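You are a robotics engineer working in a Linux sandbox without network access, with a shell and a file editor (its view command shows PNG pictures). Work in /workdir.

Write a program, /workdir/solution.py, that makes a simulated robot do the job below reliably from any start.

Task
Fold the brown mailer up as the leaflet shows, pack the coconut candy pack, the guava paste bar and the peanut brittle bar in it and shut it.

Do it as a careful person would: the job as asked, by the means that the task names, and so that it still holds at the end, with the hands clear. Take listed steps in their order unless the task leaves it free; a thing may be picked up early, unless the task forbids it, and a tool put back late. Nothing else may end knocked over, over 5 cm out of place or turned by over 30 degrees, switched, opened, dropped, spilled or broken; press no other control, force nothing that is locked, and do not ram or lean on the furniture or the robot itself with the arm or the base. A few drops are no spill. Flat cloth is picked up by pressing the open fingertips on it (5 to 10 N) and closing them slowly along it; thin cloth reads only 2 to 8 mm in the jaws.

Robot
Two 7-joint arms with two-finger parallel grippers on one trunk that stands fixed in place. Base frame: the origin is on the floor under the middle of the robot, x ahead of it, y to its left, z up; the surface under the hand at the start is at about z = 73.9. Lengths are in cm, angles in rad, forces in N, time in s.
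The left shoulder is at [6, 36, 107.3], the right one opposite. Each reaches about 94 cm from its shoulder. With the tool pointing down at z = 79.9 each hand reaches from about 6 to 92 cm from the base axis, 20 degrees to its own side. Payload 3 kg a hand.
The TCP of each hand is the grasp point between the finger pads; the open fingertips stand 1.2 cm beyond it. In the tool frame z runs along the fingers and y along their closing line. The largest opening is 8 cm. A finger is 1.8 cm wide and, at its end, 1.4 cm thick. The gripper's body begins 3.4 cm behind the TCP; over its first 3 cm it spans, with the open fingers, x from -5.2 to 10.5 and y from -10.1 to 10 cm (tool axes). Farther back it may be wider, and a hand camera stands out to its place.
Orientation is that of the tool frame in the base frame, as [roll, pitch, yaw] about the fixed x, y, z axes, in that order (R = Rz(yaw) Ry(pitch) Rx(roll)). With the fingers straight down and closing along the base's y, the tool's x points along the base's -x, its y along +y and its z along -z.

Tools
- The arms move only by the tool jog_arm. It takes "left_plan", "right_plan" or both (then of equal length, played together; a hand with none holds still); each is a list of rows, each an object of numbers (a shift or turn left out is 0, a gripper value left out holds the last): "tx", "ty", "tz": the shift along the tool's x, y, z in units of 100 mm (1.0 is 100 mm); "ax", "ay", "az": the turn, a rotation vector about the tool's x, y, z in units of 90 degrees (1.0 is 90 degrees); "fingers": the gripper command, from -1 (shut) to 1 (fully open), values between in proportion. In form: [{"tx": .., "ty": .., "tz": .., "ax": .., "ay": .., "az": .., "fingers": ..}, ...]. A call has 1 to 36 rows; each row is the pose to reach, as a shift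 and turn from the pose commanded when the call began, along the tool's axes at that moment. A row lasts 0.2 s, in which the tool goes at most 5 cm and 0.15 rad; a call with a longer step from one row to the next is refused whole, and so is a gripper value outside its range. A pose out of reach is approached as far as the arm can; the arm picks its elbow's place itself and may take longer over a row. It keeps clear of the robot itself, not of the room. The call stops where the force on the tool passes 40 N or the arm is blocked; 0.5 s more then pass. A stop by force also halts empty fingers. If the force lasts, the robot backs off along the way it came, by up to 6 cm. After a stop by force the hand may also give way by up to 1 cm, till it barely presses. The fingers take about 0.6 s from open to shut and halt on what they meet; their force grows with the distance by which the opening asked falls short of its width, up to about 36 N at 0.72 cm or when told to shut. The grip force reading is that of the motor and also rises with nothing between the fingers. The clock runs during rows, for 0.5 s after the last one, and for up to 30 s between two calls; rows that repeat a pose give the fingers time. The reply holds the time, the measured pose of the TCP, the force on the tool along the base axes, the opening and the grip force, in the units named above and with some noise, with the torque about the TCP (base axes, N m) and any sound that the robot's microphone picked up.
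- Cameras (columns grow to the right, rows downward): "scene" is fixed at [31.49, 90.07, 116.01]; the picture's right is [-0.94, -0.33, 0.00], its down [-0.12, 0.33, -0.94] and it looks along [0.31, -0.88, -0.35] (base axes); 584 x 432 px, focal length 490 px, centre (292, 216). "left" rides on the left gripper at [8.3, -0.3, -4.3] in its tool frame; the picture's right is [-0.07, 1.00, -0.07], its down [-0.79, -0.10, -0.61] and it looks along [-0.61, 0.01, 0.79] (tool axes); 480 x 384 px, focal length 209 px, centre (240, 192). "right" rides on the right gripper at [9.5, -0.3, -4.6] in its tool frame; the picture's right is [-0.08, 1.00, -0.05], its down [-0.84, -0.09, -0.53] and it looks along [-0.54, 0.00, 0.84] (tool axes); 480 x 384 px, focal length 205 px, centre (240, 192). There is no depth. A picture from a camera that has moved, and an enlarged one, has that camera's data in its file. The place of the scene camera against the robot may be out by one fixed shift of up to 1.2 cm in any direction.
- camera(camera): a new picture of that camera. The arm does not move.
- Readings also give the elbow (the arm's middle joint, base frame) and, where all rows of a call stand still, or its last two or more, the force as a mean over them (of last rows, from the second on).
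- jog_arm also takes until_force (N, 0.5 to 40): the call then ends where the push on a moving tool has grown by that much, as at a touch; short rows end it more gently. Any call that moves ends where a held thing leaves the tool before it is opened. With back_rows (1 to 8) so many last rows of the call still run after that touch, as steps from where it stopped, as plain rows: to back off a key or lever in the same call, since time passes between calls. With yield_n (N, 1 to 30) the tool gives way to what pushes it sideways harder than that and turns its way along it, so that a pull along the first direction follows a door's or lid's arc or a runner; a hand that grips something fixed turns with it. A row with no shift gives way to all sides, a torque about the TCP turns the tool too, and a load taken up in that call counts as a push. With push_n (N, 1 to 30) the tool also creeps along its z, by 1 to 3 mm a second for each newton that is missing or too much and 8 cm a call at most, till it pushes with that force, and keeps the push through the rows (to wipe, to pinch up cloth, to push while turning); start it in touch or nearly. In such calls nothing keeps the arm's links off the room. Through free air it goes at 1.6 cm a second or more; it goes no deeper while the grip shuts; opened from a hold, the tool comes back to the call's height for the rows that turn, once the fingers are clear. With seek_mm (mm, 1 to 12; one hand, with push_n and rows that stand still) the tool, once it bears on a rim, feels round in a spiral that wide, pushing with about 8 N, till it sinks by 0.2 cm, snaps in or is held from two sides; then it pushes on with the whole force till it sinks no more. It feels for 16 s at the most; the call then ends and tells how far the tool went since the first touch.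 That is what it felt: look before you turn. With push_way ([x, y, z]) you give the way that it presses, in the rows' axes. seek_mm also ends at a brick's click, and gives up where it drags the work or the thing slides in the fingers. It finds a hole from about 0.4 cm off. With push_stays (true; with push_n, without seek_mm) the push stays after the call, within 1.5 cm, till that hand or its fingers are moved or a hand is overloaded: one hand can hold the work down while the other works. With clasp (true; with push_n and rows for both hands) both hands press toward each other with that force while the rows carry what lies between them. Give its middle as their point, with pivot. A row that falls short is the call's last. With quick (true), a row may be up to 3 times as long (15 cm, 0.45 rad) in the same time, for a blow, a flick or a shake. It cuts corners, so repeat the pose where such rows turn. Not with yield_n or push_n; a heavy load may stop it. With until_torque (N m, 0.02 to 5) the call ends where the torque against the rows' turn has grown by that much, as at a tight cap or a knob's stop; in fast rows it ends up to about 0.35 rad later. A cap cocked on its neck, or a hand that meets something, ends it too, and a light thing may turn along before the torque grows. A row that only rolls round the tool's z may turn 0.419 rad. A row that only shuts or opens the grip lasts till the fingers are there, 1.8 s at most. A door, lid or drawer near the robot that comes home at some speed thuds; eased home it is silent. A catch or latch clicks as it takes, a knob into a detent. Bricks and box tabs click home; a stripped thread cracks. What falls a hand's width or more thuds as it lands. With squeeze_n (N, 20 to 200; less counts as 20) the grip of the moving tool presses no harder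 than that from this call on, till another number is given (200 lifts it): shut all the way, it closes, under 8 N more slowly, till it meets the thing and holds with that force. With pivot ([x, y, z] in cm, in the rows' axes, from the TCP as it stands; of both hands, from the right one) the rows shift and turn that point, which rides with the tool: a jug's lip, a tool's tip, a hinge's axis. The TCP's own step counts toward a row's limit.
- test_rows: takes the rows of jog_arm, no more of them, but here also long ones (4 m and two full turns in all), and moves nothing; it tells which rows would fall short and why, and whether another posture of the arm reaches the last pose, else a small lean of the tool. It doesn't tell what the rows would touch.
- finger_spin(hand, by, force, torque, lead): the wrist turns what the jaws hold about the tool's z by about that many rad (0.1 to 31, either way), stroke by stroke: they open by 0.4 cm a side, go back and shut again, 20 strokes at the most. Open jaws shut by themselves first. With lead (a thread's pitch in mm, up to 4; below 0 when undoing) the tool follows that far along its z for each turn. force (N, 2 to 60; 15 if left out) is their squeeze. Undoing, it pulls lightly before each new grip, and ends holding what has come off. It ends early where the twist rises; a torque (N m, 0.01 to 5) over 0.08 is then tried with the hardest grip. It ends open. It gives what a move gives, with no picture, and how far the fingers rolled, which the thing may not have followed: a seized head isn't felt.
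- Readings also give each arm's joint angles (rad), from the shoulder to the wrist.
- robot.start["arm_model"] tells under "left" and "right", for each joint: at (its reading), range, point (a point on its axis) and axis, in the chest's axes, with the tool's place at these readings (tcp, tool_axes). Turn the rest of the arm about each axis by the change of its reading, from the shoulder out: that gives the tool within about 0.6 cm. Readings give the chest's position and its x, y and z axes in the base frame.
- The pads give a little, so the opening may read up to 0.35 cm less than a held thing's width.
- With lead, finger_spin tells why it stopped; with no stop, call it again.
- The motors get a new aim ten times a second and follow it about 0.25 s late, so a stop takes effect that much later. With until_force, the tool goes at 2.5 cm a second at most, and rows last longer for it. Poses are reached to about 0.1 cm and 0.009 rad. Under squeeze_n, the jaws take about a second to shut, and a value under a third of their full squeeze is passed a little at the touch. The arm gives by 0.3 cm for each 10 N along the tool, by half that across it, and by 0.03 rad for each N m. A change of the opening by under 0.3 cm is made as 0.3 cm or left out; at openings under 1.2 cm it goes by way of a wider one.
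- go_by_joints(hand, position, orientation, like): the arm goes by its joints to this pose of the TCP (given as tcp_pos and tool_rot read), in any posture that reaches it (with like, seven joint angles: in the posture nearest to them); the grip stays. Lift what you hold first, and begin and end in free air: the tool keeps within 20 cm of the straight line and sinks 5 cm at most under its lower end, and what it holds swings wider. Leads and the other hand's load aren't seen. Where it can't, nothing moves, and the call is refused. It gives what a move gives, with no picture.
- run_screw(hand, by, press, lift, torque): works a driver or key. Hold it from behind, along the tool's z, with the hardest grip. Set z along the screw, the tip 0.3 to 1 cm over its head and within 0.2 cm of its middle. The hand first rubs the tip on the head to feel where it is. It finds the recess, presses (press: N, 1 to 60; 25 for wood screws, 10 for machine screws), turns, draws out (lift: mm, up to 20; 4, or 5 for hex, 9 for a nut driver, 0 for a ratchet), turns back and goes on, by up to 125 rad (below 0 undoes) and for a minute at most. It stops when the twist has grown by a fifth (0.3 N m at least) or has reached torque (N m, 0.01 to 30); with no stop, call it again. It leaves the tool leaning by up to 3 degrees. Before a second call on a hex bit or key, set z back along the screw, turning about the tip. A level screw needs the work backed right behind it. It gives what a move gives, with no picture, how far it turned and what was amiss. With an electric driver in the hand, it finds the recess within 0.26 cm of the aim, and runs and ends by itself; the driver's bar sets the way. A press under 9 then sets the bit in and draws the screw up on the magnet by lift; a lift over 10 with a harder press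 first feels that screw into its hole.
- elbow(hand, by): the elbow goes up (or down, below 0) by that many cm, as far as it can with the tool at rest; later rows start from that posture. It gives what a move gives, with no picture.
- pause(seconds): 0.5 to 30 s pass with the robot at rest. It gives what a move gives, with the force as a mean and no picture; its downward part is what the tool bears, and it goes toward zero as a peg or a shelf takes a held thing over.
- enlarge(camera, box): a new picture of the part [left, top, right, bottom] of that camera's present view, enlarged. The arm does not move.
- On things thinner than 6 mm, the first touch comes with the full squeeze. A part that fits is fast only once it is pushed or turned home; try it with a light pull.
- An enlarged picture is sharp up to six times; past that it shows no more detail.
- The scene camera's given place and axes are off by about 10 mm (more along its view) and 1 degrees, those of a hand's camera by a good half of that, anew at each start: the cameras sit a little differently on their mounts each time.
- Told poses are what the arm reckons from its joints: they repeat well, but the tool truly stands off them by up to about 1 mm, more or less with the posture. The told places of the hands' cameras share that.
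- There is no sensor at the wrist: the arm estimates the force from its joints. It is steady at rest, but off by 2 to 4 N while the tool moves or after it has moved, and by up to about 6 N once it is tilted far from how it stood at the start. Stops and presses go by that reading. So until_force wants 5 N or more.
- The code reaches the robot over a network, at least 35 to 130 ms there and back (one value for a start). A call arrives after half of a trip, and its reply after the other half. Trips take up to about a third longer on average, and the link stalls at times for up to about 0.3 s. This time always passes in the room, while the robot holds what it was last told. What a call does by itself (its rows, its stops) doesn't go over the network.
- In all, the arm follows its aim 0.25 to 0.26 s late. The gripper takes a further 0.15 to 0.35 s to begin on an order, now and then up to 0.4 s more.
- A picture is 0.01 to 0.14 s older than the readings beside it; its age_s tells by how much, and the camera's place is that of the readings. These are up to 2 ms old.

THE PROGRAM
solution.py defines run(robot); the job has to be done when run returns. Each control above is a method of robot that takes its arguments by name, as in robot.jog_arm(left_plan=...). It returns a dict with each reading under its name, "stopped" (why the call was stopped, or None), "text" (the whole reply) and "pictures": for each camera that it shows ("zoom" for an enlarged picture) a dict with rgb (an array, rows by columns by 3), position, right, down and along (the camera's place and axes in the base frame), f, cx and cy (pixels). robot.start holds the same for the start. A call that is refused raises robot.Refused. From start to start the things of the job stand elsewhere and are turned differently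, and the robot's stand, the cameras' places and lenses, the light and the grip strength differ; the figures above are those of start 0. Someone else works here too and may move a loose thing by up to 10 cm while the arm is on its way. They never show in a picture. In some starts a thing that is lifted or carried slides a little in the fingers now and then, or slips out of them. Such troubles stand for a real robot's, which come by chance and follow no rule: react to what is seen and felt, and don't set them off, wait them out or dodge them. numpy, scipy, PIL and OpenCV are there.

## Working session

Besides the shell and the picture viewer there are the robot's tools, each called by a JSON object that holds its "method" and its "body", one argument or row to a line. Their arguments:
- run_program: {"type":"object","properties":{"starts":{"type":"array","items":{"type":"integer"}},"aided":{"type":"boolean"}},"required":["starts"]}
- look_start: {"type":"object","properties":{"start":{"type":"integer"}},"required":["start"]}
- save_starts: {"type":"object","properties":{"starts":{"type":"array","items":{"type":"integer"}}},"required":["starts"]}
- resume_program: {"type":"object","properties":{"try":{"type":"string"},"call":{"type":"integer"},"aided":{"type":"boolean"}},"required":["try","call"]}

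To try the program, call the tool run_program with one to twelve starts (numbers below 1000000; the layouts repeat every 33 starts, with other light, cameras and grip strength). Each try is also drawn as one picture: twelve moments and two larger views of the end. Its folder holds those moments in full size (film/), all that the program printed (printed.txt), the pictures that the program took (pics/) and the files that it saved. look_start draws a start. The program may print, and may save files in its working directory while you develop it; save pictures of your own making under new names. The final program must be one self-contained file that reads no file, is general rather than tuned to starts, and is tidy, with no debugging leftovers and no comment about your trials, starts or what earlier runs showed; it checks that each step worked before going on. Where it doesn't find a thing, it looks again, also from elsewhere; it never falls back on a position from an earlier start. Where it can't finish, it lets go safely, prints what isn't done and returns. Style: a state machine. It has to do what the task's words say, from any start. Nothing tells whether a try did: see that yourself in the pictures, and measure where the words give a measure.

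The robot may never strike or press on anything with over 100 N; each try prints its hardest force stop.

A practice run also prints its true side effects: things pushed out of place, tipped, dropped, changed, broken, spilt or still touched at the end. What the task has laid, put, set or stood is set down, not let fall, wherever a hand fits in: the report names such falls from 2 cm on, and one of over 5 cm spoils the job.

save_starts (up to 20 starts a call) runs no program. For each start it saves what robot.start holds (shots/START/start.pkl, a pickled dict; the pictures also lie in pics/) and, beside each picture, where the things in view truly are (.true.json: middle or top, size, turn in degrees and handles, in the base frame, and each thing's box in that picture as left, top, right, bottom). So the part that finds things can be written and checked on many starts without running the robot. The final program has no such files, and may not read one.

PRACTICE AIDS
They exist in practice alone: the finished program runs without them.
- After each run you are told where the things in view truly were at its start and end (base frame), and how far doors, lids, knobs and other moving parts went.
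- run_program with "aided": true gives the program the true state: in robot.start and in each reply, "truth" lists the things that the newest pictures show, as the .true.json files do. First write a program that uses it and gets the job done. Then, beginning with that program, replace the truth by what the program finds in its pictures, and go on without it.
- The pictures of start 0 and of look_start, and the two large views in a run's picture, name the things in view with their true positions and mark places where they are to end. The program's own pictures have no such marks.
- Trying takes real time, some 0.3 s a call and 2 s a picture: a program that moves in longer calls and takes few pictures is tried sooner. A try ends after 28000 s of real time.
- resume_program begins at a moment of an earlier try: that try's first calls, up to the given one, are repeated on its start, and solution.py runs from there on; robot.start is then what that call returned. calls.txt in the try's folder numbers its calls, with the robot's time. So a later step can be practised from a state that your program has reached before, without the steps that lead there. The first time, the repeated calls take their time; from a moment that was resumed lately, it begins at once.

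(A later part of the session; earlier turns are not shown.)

View /workdir/runs/131_start143/film.png

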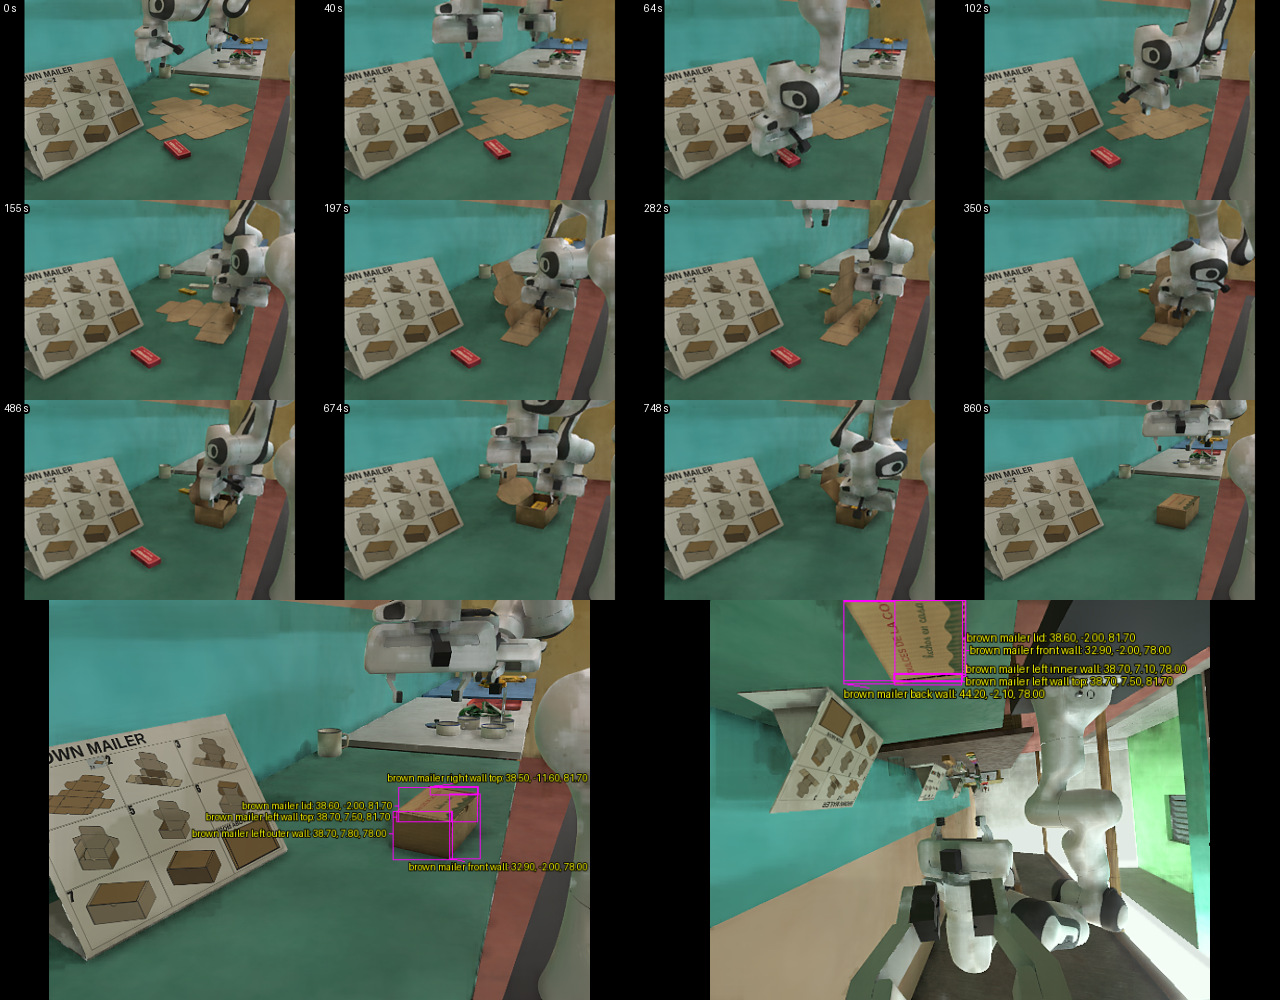

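```bash
cd /workdir && ls runs/131_start143 runs/131_start143/film && ls runs/131_start143/pics | wc -l && ls runs/131_start143/pics | tail -50 | tr '\n' ' ' && grep -n "camera" runs/131_start143/calls.txt | tail -40 | cut -c1-100
```

```text
runs/131_start143:
calls.txt
film
film.png
pics
printed.txt
solution.py

runs/131_start143/film:
00_0s.png
01_40s.png
02_64s.png
03_102s.png
04_155s.png
05_197s.png
06_282s.png
07_350s.png
08_486s.png
09_674s.png
10_748s.png
11_860s.png
150
330_right.json 330_right.png 336_left.json 336_left.png 339_right.json 339_right.png 341_right.json 341_right.png 343_right.json 343_right.png 345_right.json 345_right.png 349_left.json 349_left.png 359_right.json 359_right.png 362_right.json 362_right.png 364_right.json 364_right.png 366_right.json 366_right.png 370_left.json 370_left.png 373_left.json 373_left.png 379_right.json 379_right.png 385_left.json 385_left.png 404_left.json 404_left.png 406_left.json 406_left.png 410_left.json 410_left.png 415_right.json 415_right.png 434_right.json 434_right.png 436_right.json 436_right.png 441_right.json 441_right.png 450_left.json 450_left.png 456_left.json 456_left.png 474_left.json 474_left.png 216:216 462.4 s camera
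237:237 511.2 s camera
247:247 535.0 s camera
252:252 544.2 s camera
254:254 546.6 s camera
256:256 548.5 s camera
258:258 550.7 s camera
262:262 555.4 s camera
264:264 563.0 s camera
270:270 575.1 s camera
273:273 578.3 s camera
275:275 580.9 s camera
277:277 582.8 s camera
279:279 585.0 s camera
283:283 590.4 s camera
285:285 597.1 s camera
290:290 607.4 s camera
293:293 610.4 s camera
295:295 613.8 s camera
297:297 615.7 s camera
299:299 617.9 s camera
303:303 622.8 s camera
313:313 637.1 s camera
315:315 640.4 s camera
317:317 642.2 s camera
319:319 644.4 s camera
323:323 649.4 s camera
326:326 657.1 s camera
332:332 668.5 s camera
337:337 677.7 s camera
355:355 723.1 s camera
357:357 724.6 s camera
361:361 730.1 s camera
366:366 738.1 s camera
384:384 783.7 s camera
386:386 785.1 s camera
390:390 790.9 s camera
399:399 803.7 s camera
405:405 826.3 s camera
422:422 857.8 s camera
```

```bash
cd /workdir && cat > dev/endings.py <<'E'
import sys,glob,re,os
from PIL import Image, ImageDraw
runs=sorted(glob.glob(f'runs/{sys.argv[1]}_*'))
W,H=256,200
sheet=Image.new('RGB',(W*6,H*((len(runs)+1)//2)))
for k,r in enumerate(runs):
    pics=sorted(p for p in glob.glob(r+'/pics/*.png') if 'scene' not in p)
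    film=sorted(glob.glob(r+'/film/*.png'))
    for j,p in enumerate((pics[-13],pics[-1],film[-1])):
        im=Image.open(p).convert('RGB').resize((W,H))
        ImageDraw.Draw(im).text((2,2),r.split('start')[1],fill='yellow')
        sheet.paste(im,((k%2*3+j)*W,k//2*H))
sheet.save(f'tmp/end_{sys.argv[1]}.png')
E
python3 dev/endings.py 131
```

```text
(no output)
```

View /workdir/tmp/end_131.png

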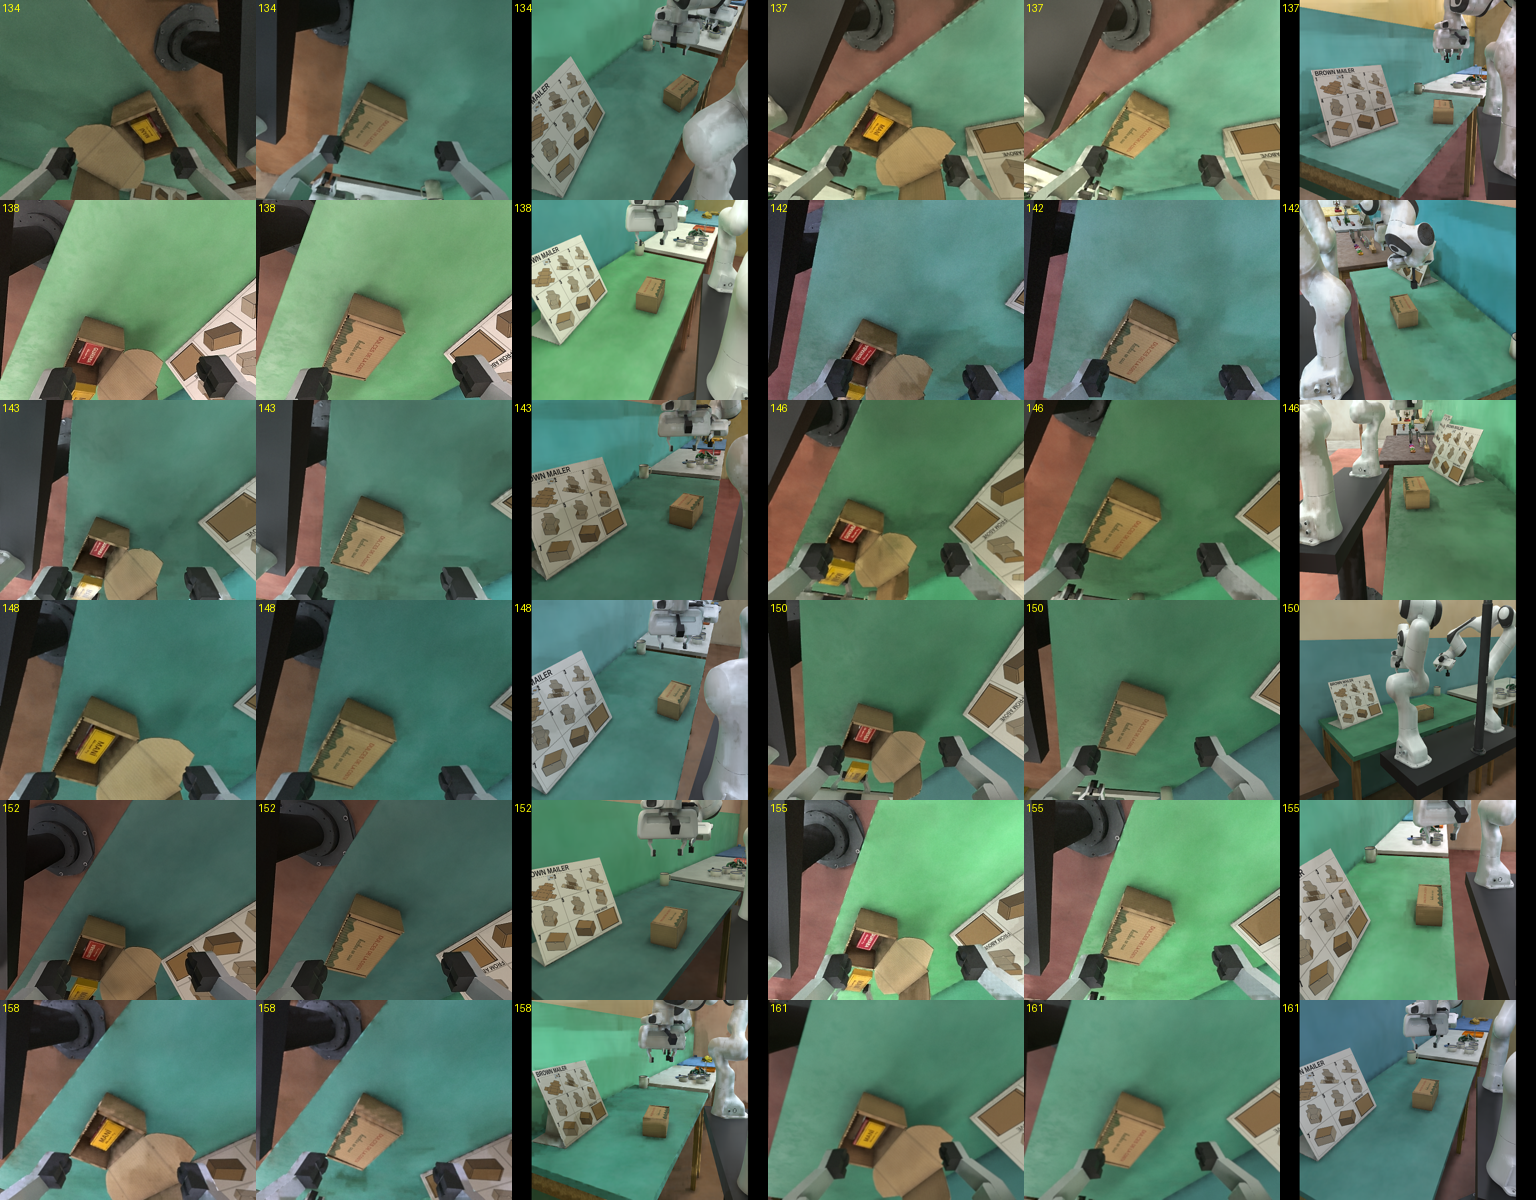

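{"method": "run_program", "body": {
  "starts": [132,133,135,136,139,140,141,144,145,147,149]
}}

```text
start 132: the program ran to its end; ended at 848 s after 401 calls; force stops 1, the hardest at 40 N; side effects: none; picture: runs/132_start132/film.png
truly, at the start (base frame, cm): brown mailer middle [54.9, -8.9, 74.0], turned -126.0 degrees; coconut candy pack middle [55.5, -48.6, 74.7]; brown mailer inside top [55.2, -9.1, 74.2], turned -126.0 degrees; guava paste bar middle [36.4, -34.7, 74.7], turned 133.0 degrees; peanut brittle bar middle [47.3, 25.6, 74.6], turned -139.0 degrees; brown mailer left inner wall middle [67.6, 8.8, 74.0], turned to 0.0 degrees (shut 90.0, open 0.0); brown mailer left wall top middle [65.2, 5.5, 74.0], turned to 0.0 degrees (shut 90.0, open 0.0); brown mailer left outer wall middle [62.8, 2.2, 74.0], turned to -0.0 degrees (shut 90.0, open 0.0); brown mailer left front ear middle [54.4, 6.3, 74.0], turned to -0.0 degrees (shut 90.0, open 0.0); brown mailer left back ear middle [69.4, -4.5, 74.0], turned to 0.0 degrees (shut 90.0, open 0.0); brown mailer right inner wall middle [42.2, -26.5, 74.0], turned to 0.0 degrees (shut 90.0, open 0.0); brown mailer front wall middle [47.3, -3.4, 74.0], turned to 0.0 degrees (shut 90.0, open 0.0); brown mailer right wall top middle [44.6, -23.2, 74.0], turned to 0.0 degrees (shut 90.0, open 0.0); brown mailer right outer wall middle [47.0, -19.9, 74.0], turned to -0.0 degrees (shut 90.0, open 0.0); brown mailer back wall middle [62.5, -14.4, 74.0], turned to -0.0 degrees (shut 90.0, open 0.0); brown mailer left lid wing middle [76.7, -10.4, 74.0], turned to 0.0 degrees (shut 90.0, open 0.0)
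truly, at the end (base frame, cm): brown mailer right wall top middle [46.4, -11.7, 81.5], turned to 88.6 degrees (shut 90.0, open 0.0); brown mailer left wall top middle [47.0, 7.3, 81.5], turned to 89.7 degrees (shut 90.0, open 0.0); brown mailer right inner wall middle [46.4, -11.4, 77.9], turned to 90.8 degrees (shut 90.0, open 0.0); brown mailer left lid wing middle [47.2, 6.2, 78.6], turned to 96.3 degrees (shut 90.0, open 0.0); brown mailer left outer wall middle [47.0, 7.6, 77.8], turned to 89.6 degrees (shut 90.0, open 0.0); brown mailer left inner wall middle [47.0, 6.9, 77.8], turned to 89.7 degrees (shut 90.0, open 0.0); brown mailer lid middle [46.7, -2.2, 81.3], turned to 91.1 degrees (shut 90.0, open 0.0); brown mailer front wall middle [41.0, -2.0, 77.8], turned to 89.3 degrees (shut 90.0, open 0.0); brown mailer tuck flap middle [41.3, -2.0, 77.7], turned to 88.6 degrees (shut 90.0, open 0.0); brown mailer back wall middle [52.3, -2.4, 77.8], turned to 91.0 degrees (shut 90.0, open 0.0)
truly, parts that move: brown mailer left inner wall turns from 90 (shut) to 0 (open) degrees: 0 at the start, 0 to 99.7 on the way, 89.7 at the end; brown mailer left wall top turns from 90 (shut) to 0 (open) degrees: 0 at the start, 0 to 99.6 on the way, 89.7 at the end; brown mailer left outer wall turns from 90 (shut) to 0 (open) degrees: -0 at the start, -1.6 to 90.3 on the way, 89.6 at the end; brown mailer left front ear turns from 90 (shut) to 0 (open) degrees: -0 at the start, -0 to 149.7 on the way, 89.5 at the end; brown mailer left back ear turns from 90 (shut) to 0 (open) degrees: 0 at the start, -69.4 to 156.9 on the way, 89.5 at the end; brown mailer right inner wall turns from 90 (shut) to 0 (open) degrees: 0 at the start, 0 to 109.7 on the way, 90.8 at the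 end; brown mailer front wall turns from 90 (shut) to 0 (open) degrees: 0 at the start, -42.2 to 90.4 on the way, 89.3 at the end; brown mailer right wall top turns from 90 (shut) to 0 (open) degrees: 0 at the start, -0.2 to 89.8 on the way, 88.6 at the end
The mailer is packed and shut.

start 133: the program ran to its end; ended at 886 s after 421 calls; force stops 0; side effects: none; picture: runs/132_start133/film.png
truly, at the start (base frame, cm): brown mailer middle [59.9, -7.8, 73.9], turned 5.0 degrees; coconut candy pack middle [68.8, -39.0, 74.6]; brown mailer inside top [59.9, -7.4, 74.1], turned 5.0 degrees; guava paste bar middle [40.4, 30.0, 74.6], turned -162.0 degrees; peanut brittle bar middle [44.9, -47.0, 74.6], turned -93.0 degrees; brown mailer left lid wing middle [46.8, 9.7, 73.9], turned to 0.0 degrees (shut 90.0, open 0.0); brown mailer left back ear middle [47.1, 0.4, 73.9], turned to 0.0 degrees (shut 90.0, open 0.0); brown mailer front wall middle [60.7, -17.1, 73.9], turned to 0.0 degrees (shut 90.0, open 0.0); brown mailer left front ear middle [48.8, -18.1, 73.9], turned to -0.0 degrees (shut 90.0, open 0.0); brown mailer left wall top middle [42.3, -9.4, 73.9], turned to 0.0 degrees (shut 90.0, open 0.0); brown mailer left inner wall middle [38.3, -9.7, 73.9], turned to 0.0 degrees (shut 90.0, open 0.0); brown mailer left outer wall middle [46.4, -9.0, 73.9], turned to -0.0 degrees (shut 90.0, open 0.0); brown mailer lid middle [58.2, 10.8, 73.9], turned to -0.0 degrees (shut 90.0, open 0.0); brown mailer back wall middle [59.0, 1.6, 73.9], turned to -0.0 degrees (shut 90.0, open 0.0); brown mailer right front ear middle [72.7, -15.9, 73.9], turned to -0.0 degrees (shut 90.0, open 0.0); brown mailer tuck flap middle [57.4, 19.7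, 73.9], turned to -0.0 degrees (shut 90.0, open 0.0)
truly, at the end (base frame, cm): brown mailer right wall top middle [45.3, -11.6, 81.4], turned to 87.6 degrees (shut 90.0, open 0.0); brown mailer left wall top middle [45.6, 7.4, 81.4], turned to 89.8 degrees (shut 90.0, open 0.0); brown mailer right outer wall middle [45.3, -12.0, 77.7], turned to 89.6 degrees (shut 90.0, open 0.0); brown mailer right inner wall middle [45.3, -11.2, 77.8], turned to 91.8 degrees (shut 90.0, open 0.0); brown mailer left lid wing middle [45.8, 6.2, 78.4], turned to 97.5 degrees (shut 90.0, open 0.0); brown mailer left outer wall middle [45.6, 7.7, 77.7], turned to 89.6 degrees (shut 90.0, open 0.0); brown mailer lid middle [45.5, -2.1, 81.2], turned to 91.4 degrees (shut 90.0, open 0.0); brown mailer left inner wall middle [45.6, 7.0, 77.7], turned to 89.7 degrees (shut 90.0, open 0.0); brown mailer front wall middle [39.8, -2.0, 77.6], turned to 89.3 degrees (shut 90.0, open 0.0); brown mailer tuck flap middle [40.1, -2.0, 77.5], turned to 88.3 degrees (shut 90.0, open 0.0); brown mailer back wall middle [51.0, -2.2, 77.7], turned to 91.0 degrees (shut 90.0, open 0.0)
truly, parts that move: brown mailer left lid wing turns from 90 (shut) to 0 (open) degrees: 0 at the start, 0 to 166.2 on the way, 97.5 at the end; brown mailer left back ear turns from 90 (shut) to 0 (open) degrees: 0 at the start, -69.4 to 153 on the way, 89.5 at the end; brown mailer front wall turns from 90 (shut) to 0 (open) degrees: 0 at the start, -41.8 to 90.4 on the way, 89.3 at the end; brown mailer left front ear turns from 90 (shut) to 0 (open) degrees: -0 at the start, -0 to 150.4 on the way, 89.5 at the end; brown mailer left wall top turns from 90 (shut) to 0 (open) degrees: 0 at the start, 0 to 99.5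 on the way, 89.8 at the end; brown mailer left inner wall turns from 90 (shut) to 0 (open) degrees: 0 at the start, 0 to 98.6 on the way, 89.7 at the end; brown mailer left outer wall turns from 90 (shut) to 0 (open) degrees: -0 at the start, -1.6 to 90.3 on the way, 89.6 at the end; brown mailer lid turns from 90 (shut) to 0 (open) degrees: -0 at the start, -85 to 91.4 on the way, 91.4 at the end
pack_sweet: stopped in row 7 (left hand): the held thing left the tool; the commanded pose is now the measured one
pack_sweet: stopped in row 1 (right hand): the held thing left the tool; the commanded pose is now the measured one
The mailer is packed and shut.

start 135: the program ran to its end; ended at 830 s after 404 calls; force stops 0; side effects: none; picture: runs/132_start135/film.png
truly, at the start (base frame, cm): brown mailer middle [46.7, -10.2, 74.8], turned -113.0 degrees; coconut candy pack middle [61.1, -42.6, 75.6]; brown mailer inside top [47.1, -10.3, 75.0], turned -113.0 degrees; guava paste bar middle [38.3, -40.3, 75.5], turned 84.0 degrees; peanut brittle bar middle [46.9, 19.0, 75.4], turned -98.0 degrees; brown mailer left back ear middle [59.9, -2.6, 74.8], turned to 0.0 degrees (shut 90.0, open 0.0); brown mailer left outer wall middle [52.0, 2.4, 74.8], turned to -0.0 degrees (shut 90.0, open 0.0); brown mailer left wall top middle [53.5, 6.2, 74.8], turned to 0.0 degrees (shut 90.0, open 0.0); brown mailer left inner wall middle [55.1, 9.9, 74.8], turned to 0.0 degrees (shut 90.0, open 0.0); brown mailer left lid wing middle [68.3, -6.7, 74.8], turned to 0.0 degrees (shut 90.0, open 0.0); brown mailer left front ear middle [42.8, 4.5, 74.8], turned to -0.0 degrees (shut 90.0, open 0.0); brown mailer back wall middle [55.4, -13.8, 74.8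], turned to -0.0 degrees (shut 90.0, open 0.0); brown mailer right lid wing middle [59.5, -27.9, 74.8], turned to 0.0 degrees (shut 90.0, open 0.0); brown mailer right inner wall middle [38.4, -30.2, 74.8], turned to 0.0 degrees (shut 90.0, open 0.0); brown mailer right back ear middle [50.7, -24.8, 74.8], turned to 0.0 degrees (shut 90.0, open 0.0); brown mailer lid middle [64.0, -17.3, 74.8], turned to -0.0 degrees (shut 90.0, open 0.0)
truly, at the end (base frame, cm): brown mailer right wall top middle [43.8, -17.5, 82.3], turned to 88.8 degrees (shut 90.0, open 0.0); brown mailer left wall top middle [43.8, 1.5, 82.3], turned to 89.2 degrees (shut 90.0, open 0.0); brown mailer left lid wing middle [43.9, 0.4, 79.4], turned to 96.6 degrees (shut 90.0, open 0.0); brown mailer right inner wall middle [43.8, -17.1, 78.6], turned to 90.6 degrees (shut 90.0, open 0.0); brown mailer left outer wall middle [43.8, 1.9, 78.6], turned to 89.6 degrees (shut 90.0, open 0.0); brown mailer left inner wall middle [43.8, 1.1, 78.6], turned to 90.3 degrees (shut 90.0, open 0.0); brown mailer lid middle [43.8, -8.0, 82.1], turned to 90.7 degrees (shut 90.0, open 0.0); brown mailer tuck flap middle [38.4, -8.0, 78.6], turned to 89.0 degrees (shut 90.0, open 0.0); brown mailer front wall middle [38.1, -8.0, 78.5], turned to 89.3 degrees (shut 90.0, open 0.0); brown mailer back wall middle [49.3, -8.0, 78.6], turned to 91.0 degrees (shut 90.0, open 0.0)
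truly, parts that move: brown mailer left back ear turns from 90 (shut) to 0 (open) degrees: 0 at the start, -69.4 to 154.7 on the way, 89.5 at the end; brown mailer left outer wall turns from 90 (shut) to 0 (open) degrees: -0 at the start, -1.5 to 90.3 on the way, 89.6 at the end; brown mailer left wall top turns from 90 (shut) to 0 (open) degrees: 0 at the start, 0 to 99.4 on the way, 89.2 at the end; brown mailer left inner wall turns from 90 (shut) to 0 (open) degrees: 0 at the start, 0 to 99.2 on the way, 90.3 at the end; brown mailer left lid wing turns from 90 (shut) to 0 (open) degrees: 0 at the start, 0 to 164.7 on the way, 96.6 at the end; brown mailer left front ear turns from 90 (shut) to 0 (open) degrees: -0 at the start, -0 to 148.2 on the way, 89.5 at the end; brown mailer back wall turns from 90 (shut) to 0 (open) degrees: -0 at the start, -0 to 159.7 on the way, 91 at the end; brown mailer right lid wing turns from 90 (shut) to 0 (open) degrees: 0 at the start, 0 to 165.2 on the way, 97 at the end
The mailer is packed and shut.

start 136: the program ran to its end; ended at 807 s after 398 calls; force stops 0; side effects: none; picture: runs/132_start136/film.png
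truly, at the start (base frame, cm): brown mailer middle [61.4, -0.7, 73.7], turned -52.0 degrees; coconut candy pack middle [53.7, -35.9, 74.5]; brown mailer inside top [61.7, -0.4, 73.9], turned -52.0 degrees; guava paste bar middle [66.8, -26.2, 74.5], turned -125.0 degrees; peanut brittle bar middle [53.5, 43.2, 74.3], turned -79.0 degrees; brown mailer left inner wall middle [48.0, 16.4, 73.7], turned to 0.0 degrees (shut 90.0, open 0.0); brown mailer left back ear middle [61.3, 14.5, 73.7], turned to 0.0 degrees (shut 90.0, open 0.0); brown mailer left wall top middle [50.5, 13.3, 73.7], turned to 0.0 degrees (shut 90.0, open 0.0); brown mailer left lid wing middle [68.9, 19.9, 73.7], turned to 0.0 degrees (shut 90.0, open 0.0); brown mailer left outer wall middle [53.0, 10.0, 73.7], turned to -0.0 degrees (shut 90.0, open 0.0); brown mailer right front ear middle [61.5, -15.8, 73.7], turned to -0.0 degrees (shut 90.0, open 0.0); brown mailer front wall middle [54.0, -6.4, 73.7], turned to -0.0 degrees (shut 90.0, open 0.0); brown mailer left front ear middle [46.7, 3.1, 73.7], turned to -0.0 degrees (shut 90.0, open 0.0); brown mailer right inner wall middle [74.8, -17.7, 73.7], turned to 0.0 degrees (shut 90.0, open 0.0); brown mailer right wall top middle [72.3, -14.6, 73.7], turned to 0.0 degrees (shut 90.0, open 0.0); brown mailer back wall middle [68.8, 5.2, 73.7], turned to -0.0 degrees (shut 90.0, open 0.0)
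truly, at the end (base frame, cm): brown mailer right wall top middle [46.0, -12.0, 81.3], turned to 87.8 degrees (shut 90.0, open 0.0); brown mailer left wall top middle [46.6, 7.0, 81.2], turned to 89.0 degrees (shut 90.0, open 0.0); brown mailer left lid wing middle [46.7, 5.9, 78.3], turned to 95.5 degrees (shut 90.0, open 0.0); brown mailer right inner wall middle [46.1, -11.7, 77.6], turned to 91.7 degrees (shut 90.0, open 0.0); brown mailer left outer wall middle [46.6, 7.3, 77.5], turned to 89.6 degrees (shut 90.0, open 0.0); brown mailer left inner wall middle [46.5, 6.6, 77.6], turned to 90.5 degrees (shut 90.0, open 0.0); brown mailer lid middle [46.3, -2.5, 81.1], turned to 90.4 degrees (shut 90.0, open 0.0); brown mailer tuck flap middle [40.9, -2.4, 77.6], turned to 89.3 degrees (shut 90.0, open 0.0); brown mailer front wall middle [40.6, -2.4, 77.5], turned to 89.3 degrees (shut 90.0, open 0.0); brown mailer back wall middle [51.9, -2.7, 77.5], turned to 91.0 degrees (shut 90.0, open 0.0)
truly, parts that move: brown mailer left inner wall turns from 90 (shut) to 0 (open) degrees: 0 at the start, 0 to 99.3 on the way, 90.5 at the end; brown mailer left back ear turns from 90 (shut) to 0 (open) degrees: 0 at the start, -70 to 156.6 on the way, 89.5 at the end; brown mailer left wall top turns from 90 (shut) to 0 (open) degrees: 0 at the start, 0 to 99.4 on the way, 89 at the end; brown mailer left lid wing turns from 90 (shut) to 0 (open) degrees: 0 at the start, 0 to 163.4 on the way, 95.5 at the end; brown mailer left outer wall turns from 90 (shut) to 0 (open) degrees: -0 at the start, -1.7 to 90.3 on the way, 89.6 at the end; brown mailer right front ear turns from 90 (shut) to 0 (open) degrees: -0 at the start, -0 to 149.5 on the way, 89.5 at the end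; brown mailer front wall turns from 90 (shut) to 0 (open) degrees: -0 at the start, -43 to 90.4 on the way, 89.3 at the end; brown mailer left front ear turns from 90 (shut) to 0 (open) degrees: -0 at the start, -0 to 150.3 on the way, 89.5 at the end
The mailer is packed and shut.

start 139: the program ran to its end; ended at 869 s after 419 calls; force stops 0; side effects: none; picture: runs/132_start139/film.png
truly, at the start (base frame, cm): brown mailer middle [47.3, 8.4, 73.5], turned -120.0 degrees; coconut candy pack middle [57.8, -39.1, 74.2]; brown mailer inside top [47.6, 8.2, 73.6], turned -120.0 degrees; guava paste bar middle [40.6, 43.0, 74.2], turned 86.0 degrees; peanut brittle bar middle [50.7, -22.6, 74.1], turned 120.0 degrees; brown mailer left inner wall middle [58.1, 27.2, 73.5], turned to 0.0 degrees (shut 90.0, open 0.0); brown mailer left wall top middle [56.1, 23.7, 73.5], turned to 0.0 degrees (shut 90.0, open 0.0); brown mailer left outer wall middle [54.1, 20.2, 73.5], turned to -0.0 degrees (shut 90.0, open 0.0); brown mailer left front ear middle [45.3, 23.4, 73.5], turned to -0.0 degrees (shut 90.0, open 0.0); brown mailer left back ear middle [61.3, 14.2, 73.5], turned to 0.0 degrees (shut 90.0, open 0.0); brown mailer right lid wing middle [57.7, -10.9, 73.5], turned to 0.0 degrees (shut 90.0, open 0.0); brown mailer right back ear middle [49.3, -6.7, 73.5], turned to 0.0 degrees (shut 90.0, open 0.0); brown mailer front wall middle [39.2, 13.0, 73.5], turned to 0.0 degrees (shut 90.0, open 0.0); brown mailer right inner wall middle [36.5, -10.4, 73.5], turned to 0.0 degrees (shut 90.0, open 0.0); brown mailer right wall top middle [38.5, -7.0, 73.5], turned to 0.0 degrees (shut 90.0, open 0.0); brown mailer right outer wall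 middle [40.5, -3.4, 73.5], turned to -0.0 degrees (shut 90.0, open 0.0)
truly, at the end (base frame, cm): brown mailer right wall top middle [46.4, -11.6, 81.0], turned to 89.7 degrees (shut 90.0, open 0.0); brown mailer left wall top middle [45.9, 7.4, 81.0], turned to 88.1 degrees (shut 90.0, open 0.0); brown mailer right outer wall middle [46.4, -12.0, 77.3], turned to 89.6 degrees (shut 90.0, open 0.0); brown mailer left lid wing middle [46.1, 6.2, 78.1], turned to 97.5 degrees (shut 90.0, open 0.0); brown mailer right inner wall middle [46.4, -11.2, 77.3], turned to 89.7 degrees (shut 90.0, open 0.0); brown mailer left outer wall middle [45.9, 7.7, 77.3], turned to 89.6 degrees (shut 90.0, open 0.0); brown mailer left inner wall middle [45.9, 7.0, 77.3], turned to 91.4 degrees (shut 90.0, open 0.0); brown mailer lid middle [46.2, -2.1, 80.9], turned to 90.3 degrees (shut 90.0, open 0.0); brown mailer tuck flap middle [40.7, -2.2, 77.3], turned to 89.4 degrees (shut 90.0, open 0.0); brown mailer front wall middle [40.4, -2.2, 77.2], turned to 89.3 degrees (shut 90.0, open 0.0); brown mailer back wall middle [51.7, -2.0, 77.2], turned to 91.0 degrees (shut 90.0, open 0.0)
truly, parts that move: brown mailer left inner wall turns from 90 (shut) to 0 (open) degrees: 0 at the start, 0 to 105.1 on the way, 91.4 at the end; brown mailer left wall top turns from 90 (shut) to 0 (open) degrees: 0 at the start, -0.2 to 89.6 on the way, 88.1 at the end; brown mailer left outer wall turns from 90 (shut) to 0 (open) degrees: -0 at the start, -0.2 to 90.4 on the way, 89.6 at the end; brown mailer left front ear turns from 90 (shut) to 0 (open) degrees: -0 at the start, -0 to 147.7 on the way, 89.5 at the end; brown mailer left back ear turns from 90 (shut) to 0 (open) degrees: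 0 at the start, -70 to 153.8 on the way, 89.5 at the end; brown mailer right lid wing turns from 90 (shut) to 0 (open) degrees: 0 at the start, 0 to 164.6 on the way, 96.4 at the end; brown mailer right back ear turns from 90 (shut) to 0 (open) degrees: 0 at the start, -70 to 154 on the way, 89.5 at the end; brown mailer front wall turns from 90 (shut) to 0 (open) degrees: 0 at the start, -42.9 to 90.7 on the way, 89.3 at the end
fold_ears: right hand out of reach, approached as far as the arm can: row 1 (row 1: the arm would meet the other arm; short by 2.7 cm and 0.0 rad)
The mailer is packed and shut.

start 140: the program ran to its end; ended at 844 s after 407 calls; force stops 0; side effects: none; picture: runs/132_start140/film.png
truly, at the start (base frame, cm): brown mailer middle [47.9, -10.7, 74.4], turned -99.0 degrees; coconut candy pack middle [54.1, -42.0, 75.1]; brown mailer inside top [48.3, -10.8, 74.5], turned -99.0 degrees; guava paste bar middle [35.3, -52.3, 75.1], turned 55.0 degrees; peanut brittle bar middle [39.0, 17.7, 75.1], turned 71.0 degrees; brown mailer left back ear middle [58.9, -0.3, 74.4], turned to 0.0 degrees (shut 90.0, open 0.0); brown mailer left outer wall middle [50.1, 2.7, 74.4], turned to -0.0 degrees (shut 90.0, open 0.0); brown mailer left wall top middle [50.7, 6.7, 74.4], turned to 0.0 degrees (shut 90.0, open 0.0); brown mailer left inner wall middle [51.4, 10.7, 74.4], turned to 0.0 degrees (shut 90.0, open 0.0); brown mailer left lid wing middle [68.1, -2.4, 74.4], turned to 0.0 degrees (shut 90.0, open 0.0); brown mailer right inner wall middle [44.4, -32.1, 74.4], turned to 0.0 degrees (shut 90.0, open 0.0); brown mailer back wall middle [57.2, -12.2, 74.4], turned to -0.0 degrees (shut 90.0, open 0.0);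 brown mailer left front ear middle [40.7, 2.6, 74.4], turned to -0.0 degrees (shut 90.0, open 0.0); brown mailer lid middle [66.3, -13.7, 74.4], turned to -0.0 degrees (shut 90.0, open 0.0); brown mailer right wall top middle [45.0, -28.2, 74.4], turned to 0.0 degrees (shut 90.0, open 0.0); brown mailer front wall middle [38.6, -9.2, 74.4], turned to -0.0 degrees (shut 90.0, open 0.0)
truly, at the end (base frame, cm): brown mailer right wall top middle [43.4, -11.4, 81.9], turned to 88.0 degrees (shut 90.0, open 0.0); brown mailer left wall top middle [42.9, 7.7, 81.9], turned to 88.6 degrees (shut 90.0, open 0.0); brown mailer right outer wall middle [43.4, -11.7, 78.2], turned to 89.6 degrees (shut 90.0, open 0.0); brown mailer left lid wing middle [43.1, 6.6, 79.0], turned to 96.3 degrees (shut 90.0, open 0.0); brown mailer right inner wall middle [43.4, -11.0, 78.2], turned to 91.4 degrees (shut 90.0, open 0.0); brown mailer left outer wall middle [42.9, 8.0, 78.2], turned to 89.6 degrees (shut 90.0, open 0.0); brown mailer left inner wall middle [43.0, 7.3, 78.2], turned to 90.9 degrees (shut 90.0, open 0.0); brown mailer lid middle [43.2, -1.8, 81.7], turned to 90.5 degrees (shut 90.0, open 0.0); brown mailer tuck flap middle [37.8, -2.0, 78.2], turned to 89.2 degrees (shut 90.0, open 0.0); brown mailer front wall middle [37.5, -2.0, 78.1], turned to 89.3 degrees (shut 90.0, open 0.0); brown mailer back wall middle [48.8, -1.7, 78.2], turned to 91.0 degrees (shut 90.0, open 0.0)
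truly, parts that move: brown mailer left back ear turns from 90 (shut) to 0 (open) degrees: 0 at the start, -69.3 to 151.9 on the way, 89.5 at the end; brown mailer left outer wall turns from 90 (shut) to 0 (open) degrees: -0 at the start, -1.5 to 90.3 on the way, 89.6 at the end; brown mailer left wall top turns from 90 (shut) to 0 (open) degrees: 0 at the start, 0 to 99.6 on the way, 88.6 at the end; brown mailer left inner wall turns from 90 (shut) to 0 (open) degrees: 0 at the start, 0 to 109.7 on the way, 90.9 at the end; brown mailer left lid wing turns from 90 (shut) to 0 (open) degrees: 0 at the start, 0 to 164.4 on the way, 96.3 at the end; brown mailer right inner wall turns from 90 (shut) to 0 (open) degrees: 0 at the start, 0 to 112.3 on the way, 91.4 at the end; brown mailer back wall turns from 90 (shut) to 0 (open) degrees: -0 at the start, -0 to 159.7 on the way, 91 at the end; brown mailer left front ear turns from 90 (shut) to 0 (open) degrees: -0 at the start, -0 to 148.1 on the way, 89.5 at the end
The mailer is packed and shut.

start 141: the program ran to its end; ended at 853 s after 404 calls; force stops 0; side effects: none; picture: runs/132_start141/film.png
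truly, at the start (base frame, cm): brown mailer middle [47.3, 15.2, 73.6], turned -77.0 degrees; coconut candy pack middle [71.6, -2.4, 74.3]; brown mailer inside top [47.7, 15.3, 73.8], turned -77.0 degrees; guava paste bar middle [57.0, 50.7, 74.3], turned -60.0 degrees; peanut brittle bar middle [53.6, -30.6, 74.3], turned 18.0 degrees; brown mailer left outer wall middle [44.1, 28.5, 73.6], turned to -0.0 degrees (shut 90.0, open 0.0); brown mailer left wall top middle [43.2, 32.5, 73.6], turned to 0.0 degrees (shut 90.0, open 0.0); brown mailer left back ear middle [53.5, 29.1, 73.6], turned to 0.0 degrees (shut 90.0, open 0.0); brown mailer left front ear middle [35.5, 24.8, 73.6], turned to -0.0 degrees (shut 90.0, open 0.0); brown mailer left inner wall middle [42.3, 36.4, 73.6], turned to 0.0 degrees (shut 90.0, open 0.0); brown mailer right inner wall middle [52.3, -5.9, 73.6], turned to 0.0 degrees (shut 90.0, open 0.0); brown mailer back wall middle [56.4, 17.4, 73.6], turned to -0.0 degrees (shut 90.0, open 0.0); brown mailer front wall middle [38.2, 13.1, 73.6], turned to -0.0 degrees (shut 90.0, open 0.0); brown mailer right wall top middle [51.4, -2.0, 73.6], turned to 0.0 degrees (shut 90.0, open 0.0); brown mailer left lid wing middle [62.7, 30.7, 73.6], turned to 0.0 degrees (shut 90.0, open 0.0); brown mailer right outer wall middle [50.4, 2.0, 73.6], turned to -0.0 degrees (shut 90.0, open 0.0)
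truly, at the end (base frame, cm): brown mailer right wall top middle [46.4, -11.5, 81.1], turned to 87.9 degrees (shut 90.0, open 0.0); brown mailer left wall top middle [46.3, 7.5, 81.1], turned to 88.5 degrees (shut 90.0, open 0.0); brown mailer left lid wing middle [46.5, 6.5, 78.3], turned to 95.7 degrees (shut 90.0, open 0.0); brown mailer right outer wall middle [46.4, -11.8, 77.4], turned to 89.6 degrees (shut 90.0, open 0.0); brown mailer right inner wall middle [46.4, -11.1, 77.5], turned to 91.5 degrees (shut 90.0, open 0.0); brown mailer left outer wall middle [46.3, 7.9, 77.4], turned to 89.6 degrees (shut 90.0, open 0.0); brown mailer left inner wall middle [46.3, 7.2, 77.5], turned to 90.9 degrees (shut 90.0, open 0.0); brown mailer lid middle [46.4, -2.0, 81.0], turned to 90.0 degrees (shut 90.0, open 0.0); brown mailer tuck flap middle [41.0, -2.0, 77.5], turned to 89.7 degrees (shut 90.0, open 0.0); brown mailer front wall middle [40.7, -2.0, 77.4], turned to 89.3 degrees (shut 90.0, open 0.0); brown mailer back wall middle [51.9, -2.0, 77.4], turned to 91.0 degrees (shut 90.0, open 0.0)
truly, parts that move: brown mailer left outer wall turns from 90 (shut) to 0 (open) degrees: -0 at the start, -1.6 to 90.3 on the way, 89.6 at the end; brown mailer left wall top turns from 90 (shut) to 0 (open) degrees: 0 at the start, 0 to 99.6 on the way, 88.5 at the end; brown mailer left back ear turns from 90 (shut) to 0 (open) degrees: 0 at the start, -70.5 to 157 on the way, 89.5 at the end; brown mailer left front ear turns from 90 (shut) to 0 (open) degrees: -0 at the start, -0 to 149.6 on the way, 89.5 at the end; brown mailer left inner wall turns from 90 (shut) to 0 (open) degrees: 0 at the start, 0 to 108 on the way, 90.9 at the end; brown mailer right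 inner wall turns from 90 (shut) to 0 (open) degrees: 0 at the start, 0 to 109 on the way, 91.5 at the end; brown mailer back wall turns from 90 (shut) to 0 (open) degrees: -0 at the start, -0 to 160.1 on the way, 91 at the end; brown mailer front wall turns from 90 (shut) to 0 (open) degrees: -0 at the start, -42.7 to 90.4 on the way, 89.3 at the end
The mailer is packed and shut.

start 144: the program ran to its end; ended at 837 s after 406 calls; force stops 0; side effects: none; picture: runs/132_start144/film.png
truly, at the start (base frame, cm): brown mailer middle [54.2, -11.2, 73.8], turned -11.0 degrees; coconut candy pack middle [54.9, -31.4, 74.4]; brown mailer inside top [54.3, -10.8, 73.9], turned -11.0 degrees; guava paste bar middle [73.9, -26.6, 74.5], turned -112.0 degrees; peanut brittle bar middle [52.5, 40.6, 74.4], turned -134.0 degrees; brown mailer tuck flap middle [59.4, 15.9, 73.8], turned to -0.0 degrees (shut 90.0, open 0.0); brown mailer lid middle [57.7, 7.2, 73.8], turned to -0.0 degrees (shut 90.0, open 0.0); brown mailer left lid wing middle [46.4, 9.3, 73.8], turned to 0.0 degrees (shut 90.0, open 0.0); brown mailer right lid wing middle [69.0, 4.9, 73.8], turned to 0.0 degrees (shut 90.0, open 0.0); brown mailer back wall middle [56.0, -1.9, 73.8], turned to -0.0 degrees (shut 90.0, open 0.0); brown mailer front wall middle [52.5, -20.4, 73.8], turned to 0.0 degrees (shut 90.0, open 0.0); brown mailer left back ear middle [44.2, 0.2, 73.8], turned to 0.0 degrees (shut 90.0, open 0.0); brown mailer left front ear middle [40.7, -18.0, 73.8], turned to -0.0 degrees (shut 90.0, open 0.0); brown mailer right back ear middle [67.8, -4.3, 73.8], turned to 0.0 degrees (shut 90.0, open 0.0); brown mailer right front ear middle [64.3, -22.5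, 73.8], turned to -0.0 degrees (shut 90.0, open 0.0); brown mailer left outer wall middle [40.9, -8.6, 73.8], turned to -0.0 degrees (shut 90.0, open 0.0)
truly, at the end (base frame, cm): brown mailer right wall top middle [45.5, -11.3, 81.3], turned to 88.7 degrees (shut 90.0, open 0.0); brown mailer left wall top middle [45.2, 7.8, 81.3], turned to 89.4 degrees (shut 90.0, open 0.0); brown mailer right inner wall middle [45.5, -10.9, 77.6], turned to 90.7 degrees (shut 90.0, open 0.0); brown mailer left lid wing middle [45.4, 6.7, 78.3], turned to 94.9 degrees (shut 90.0, open 0.0); brown mailer left outer wall middle [45.2, 8.1, 77.5], turned to 89.6 degrees (shut 90.0, open 0.0); brown mailer left inner wall middle [45.2, 7.4, 77.6], turned to 90.1 degrees (shut 90.0, open 0.0); brown mailer lid middle [45.3, -1.7, 81.0], turned to 91.4 degrees (shut 90.0, open 0.0); brown mailer front wall middle [39.6, -1.8, 77.5], turned to 89.3 degrees (shut 90.0, open 0.0); brown mailer back wall middle [50.9, -1.6, 77.5], turned to 91.0 degrees (shut 90.0, open 0.0)
truly, parts that move: brown mailer tuck flap turns from 90 (shut) to 0 (open) degrees: -0 at the start, -0.1 to 114.2 on the way, 88.3 at the end; brown mailer lid turns from 90 (shut) to 0 (open) degrees: -0 at the start, -86.3 to 91.4 on the way, 91.4 at the end; brown mailer left lid wing turns from 90 (shut) to 0 (open) degrees: 0 at the start, 0 to 165.8 on the way, 94.9 at the end; brown mailer right lid wing turns from 90 (shut) to 0 (open) degrees: 0 at the start, 0 to 165.4 on the way, 97 at the end; brown mailer back wall turns from 90 (shut) to 0 (open) degrees: -0 at the start, -0 to 159.9 on the way, 91 at the end; brown mailer front wall turns from 90 (shut) to 0 (open) degrees: 0 at the start, -43.2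 to 90.6 on the way, 89.3 at the end; brown mailer left back ear turns from 90 (shut) to 0 (open) degrees: 0 at the start, -70 to 152.9 on the way, 89.5 at the end; brown mailer left front ear turns from 90 (shut) to 0 (open) degrees: -0 at the start, -0 to 150.1 on the way, 89.5 at the end
The mailer is packed and shut.

start 145: the program ran to its end; ended at 913 s after 428 calls; force stops 0; side effects: none; picture: runs/132_start145/film.png
truly, at the start (base frame, cm): brown mailer middle [43.6, -31.7, 73.8], turned -80.0 degrees; coconut candy pack middle [30.4, -51.4, 74.5]; brown mailer inside top [44.0, -31.6, 74.0], turned -80.0 degrees; guava paste bar middle [63.1, -52.4, 74.6], turned -115.0 degrees; peanut brittle bar middle [51.4, 21.4, 74.5], turned 25.0 degrees; brown mailer left inner wall middle [39.7, -10.3, 73.8], turned to 0.0 degrees (shut 90.0, open 0.0); brown mailer left wall top middle [40.5, -14.2, 73.8], turned to 0.0 degrees (shut 90.0, open 0.0); brown mailer left back ear middle [50.6, -18.2, 73.8], turned to 0.0 degrees (shut 90.0, open 0.0); brown mailer left outer wall middle [41.2, -18.3, 73.8], turned to -0.0 degrees (shut 90.0, open 0.0); brown mailer left lid wing middle [59.8, -17.0, 73.8], turned to 0.0 degrees (shut 90.0, open 0.0); brown mailer right front ear middle [36.6, -45.1, 73.8], turned to -0.0 degrees (shut 90.0, open 0.0); brown mailer right wall top middle [46.7, -49.1, 73.8], turned to 0.0 degrees (shut 90.0, open 0.0); brown mailer right outer wall middle [46.0, -45.0, 73.8], turned to -0.0 degrees (shut 90.0, open 0.0); brown mailer right inner wall middle [47.4, -53.0, 73.8], turned to 0.0 degrees (shut 90.0, open 0.0); brown mailer left front ear middle [32.3, -21.5, 73.8], turned to -0.0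 degrees (shut 90.0, open 0.0); brown mailer front wall middle [34.4, -33.3, 73.8], turned to -0.0 degrees (shut 90.0, open 0.0)
truly, at the end (base frame, cm): brown mailer right wall top middle [45.2, -11.8, 81.3], turned to 90.3 degrees (shut 90.0, open 0.0); brown mailer left wall top middle [45.5, 7.3, 81.3], turned to 88.0 degrees (shut 90.0, open 0.0); brown mailer right inner wall middle [45.2, -11.4, 77.6], turned to 89.2 degrees (shut 90.0, open 0.0); brown mailer left lid wing middle [45.7, 6.2, 78.3], turned to 96.0 degrees (shut 90.0, open 0.0); brown mailer left outer wall middle [45.5, 7.6, 77.6], turned to 89.6 degrees (shut 90.0, open 0.0); brown mailer left inner wall middle [45.5, 6.9, 77.6], turned to 91.5 degrees (shut 90.0, open 0.0); brown mailer lid middle [45.4, -2.2, 81.1], turned to 91.4 degrees (shut 90.0, open 0.0); brown mailer front wall middle [39.6, -2.2, 77.5], turned to 89.3 degrees (shut 90.0, open 0.0); brown mailer tuck flap middle [39.9, -2.2, 77.4], turned to 88.3 degrees (shut 90.0, open 0.0); brown mailer back wall middle [50.9, -2.3, 77.6], turned to 91.0 degrees (shut 90.0, open 0.0)
truly, parts that move: brown mailer left inner wall turns from 90 (shut) to 0 (open) degrees: 0 at the start, 0 to 112.3 on the way, 91.5 at the end; brown mailer left wall top turns from 90 (shut) to 0 (open) degrees: 0 at the start, 0 to 99.5 on the way, 88 at the end; brown mailer left back ear turns from 90 (shut) to 0 (open) degrees: 0 at the start, -70.5 to 156.4 on the way, 89.5 at the end; brown mailer left outer wall turns from 90 (shut) to 0 (open) degrees: -0 at the start, -1.5 to 90.3 on the way, 89.6 at the end; brown mailer left lid wing turns from 90 (shut) to 0 (open) degrees: 0 at the start, 0 to 163.4 on the way, 96 at the end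; brown mailer right front ear turns from 90 (shut) to 0 (open) degrees: -0 at the start, -0 to 149.3 on the way, 89.5 at the end; brown mailer right wall top turns from 90 (shut) to 0 (open) degrees: 0 at the start, -0.2 to 91.2 on the way, 90.3 at the end; brown mailer right outer wall turns from 90 (shut) to 0 (open) degrees: -0 at the start, -0.2 to 90.4 on the way, 89.6 at the end
pack_sweet: stopped in row 1 (right hand): the held thing left the tool; the commanded pose is now the measured one
The mailer is packed and shut.

start 147: the program ran to its end; ended at 854 s after 425 calls; force stops 0; side effects: none; picture: runs/132_start147/film.png
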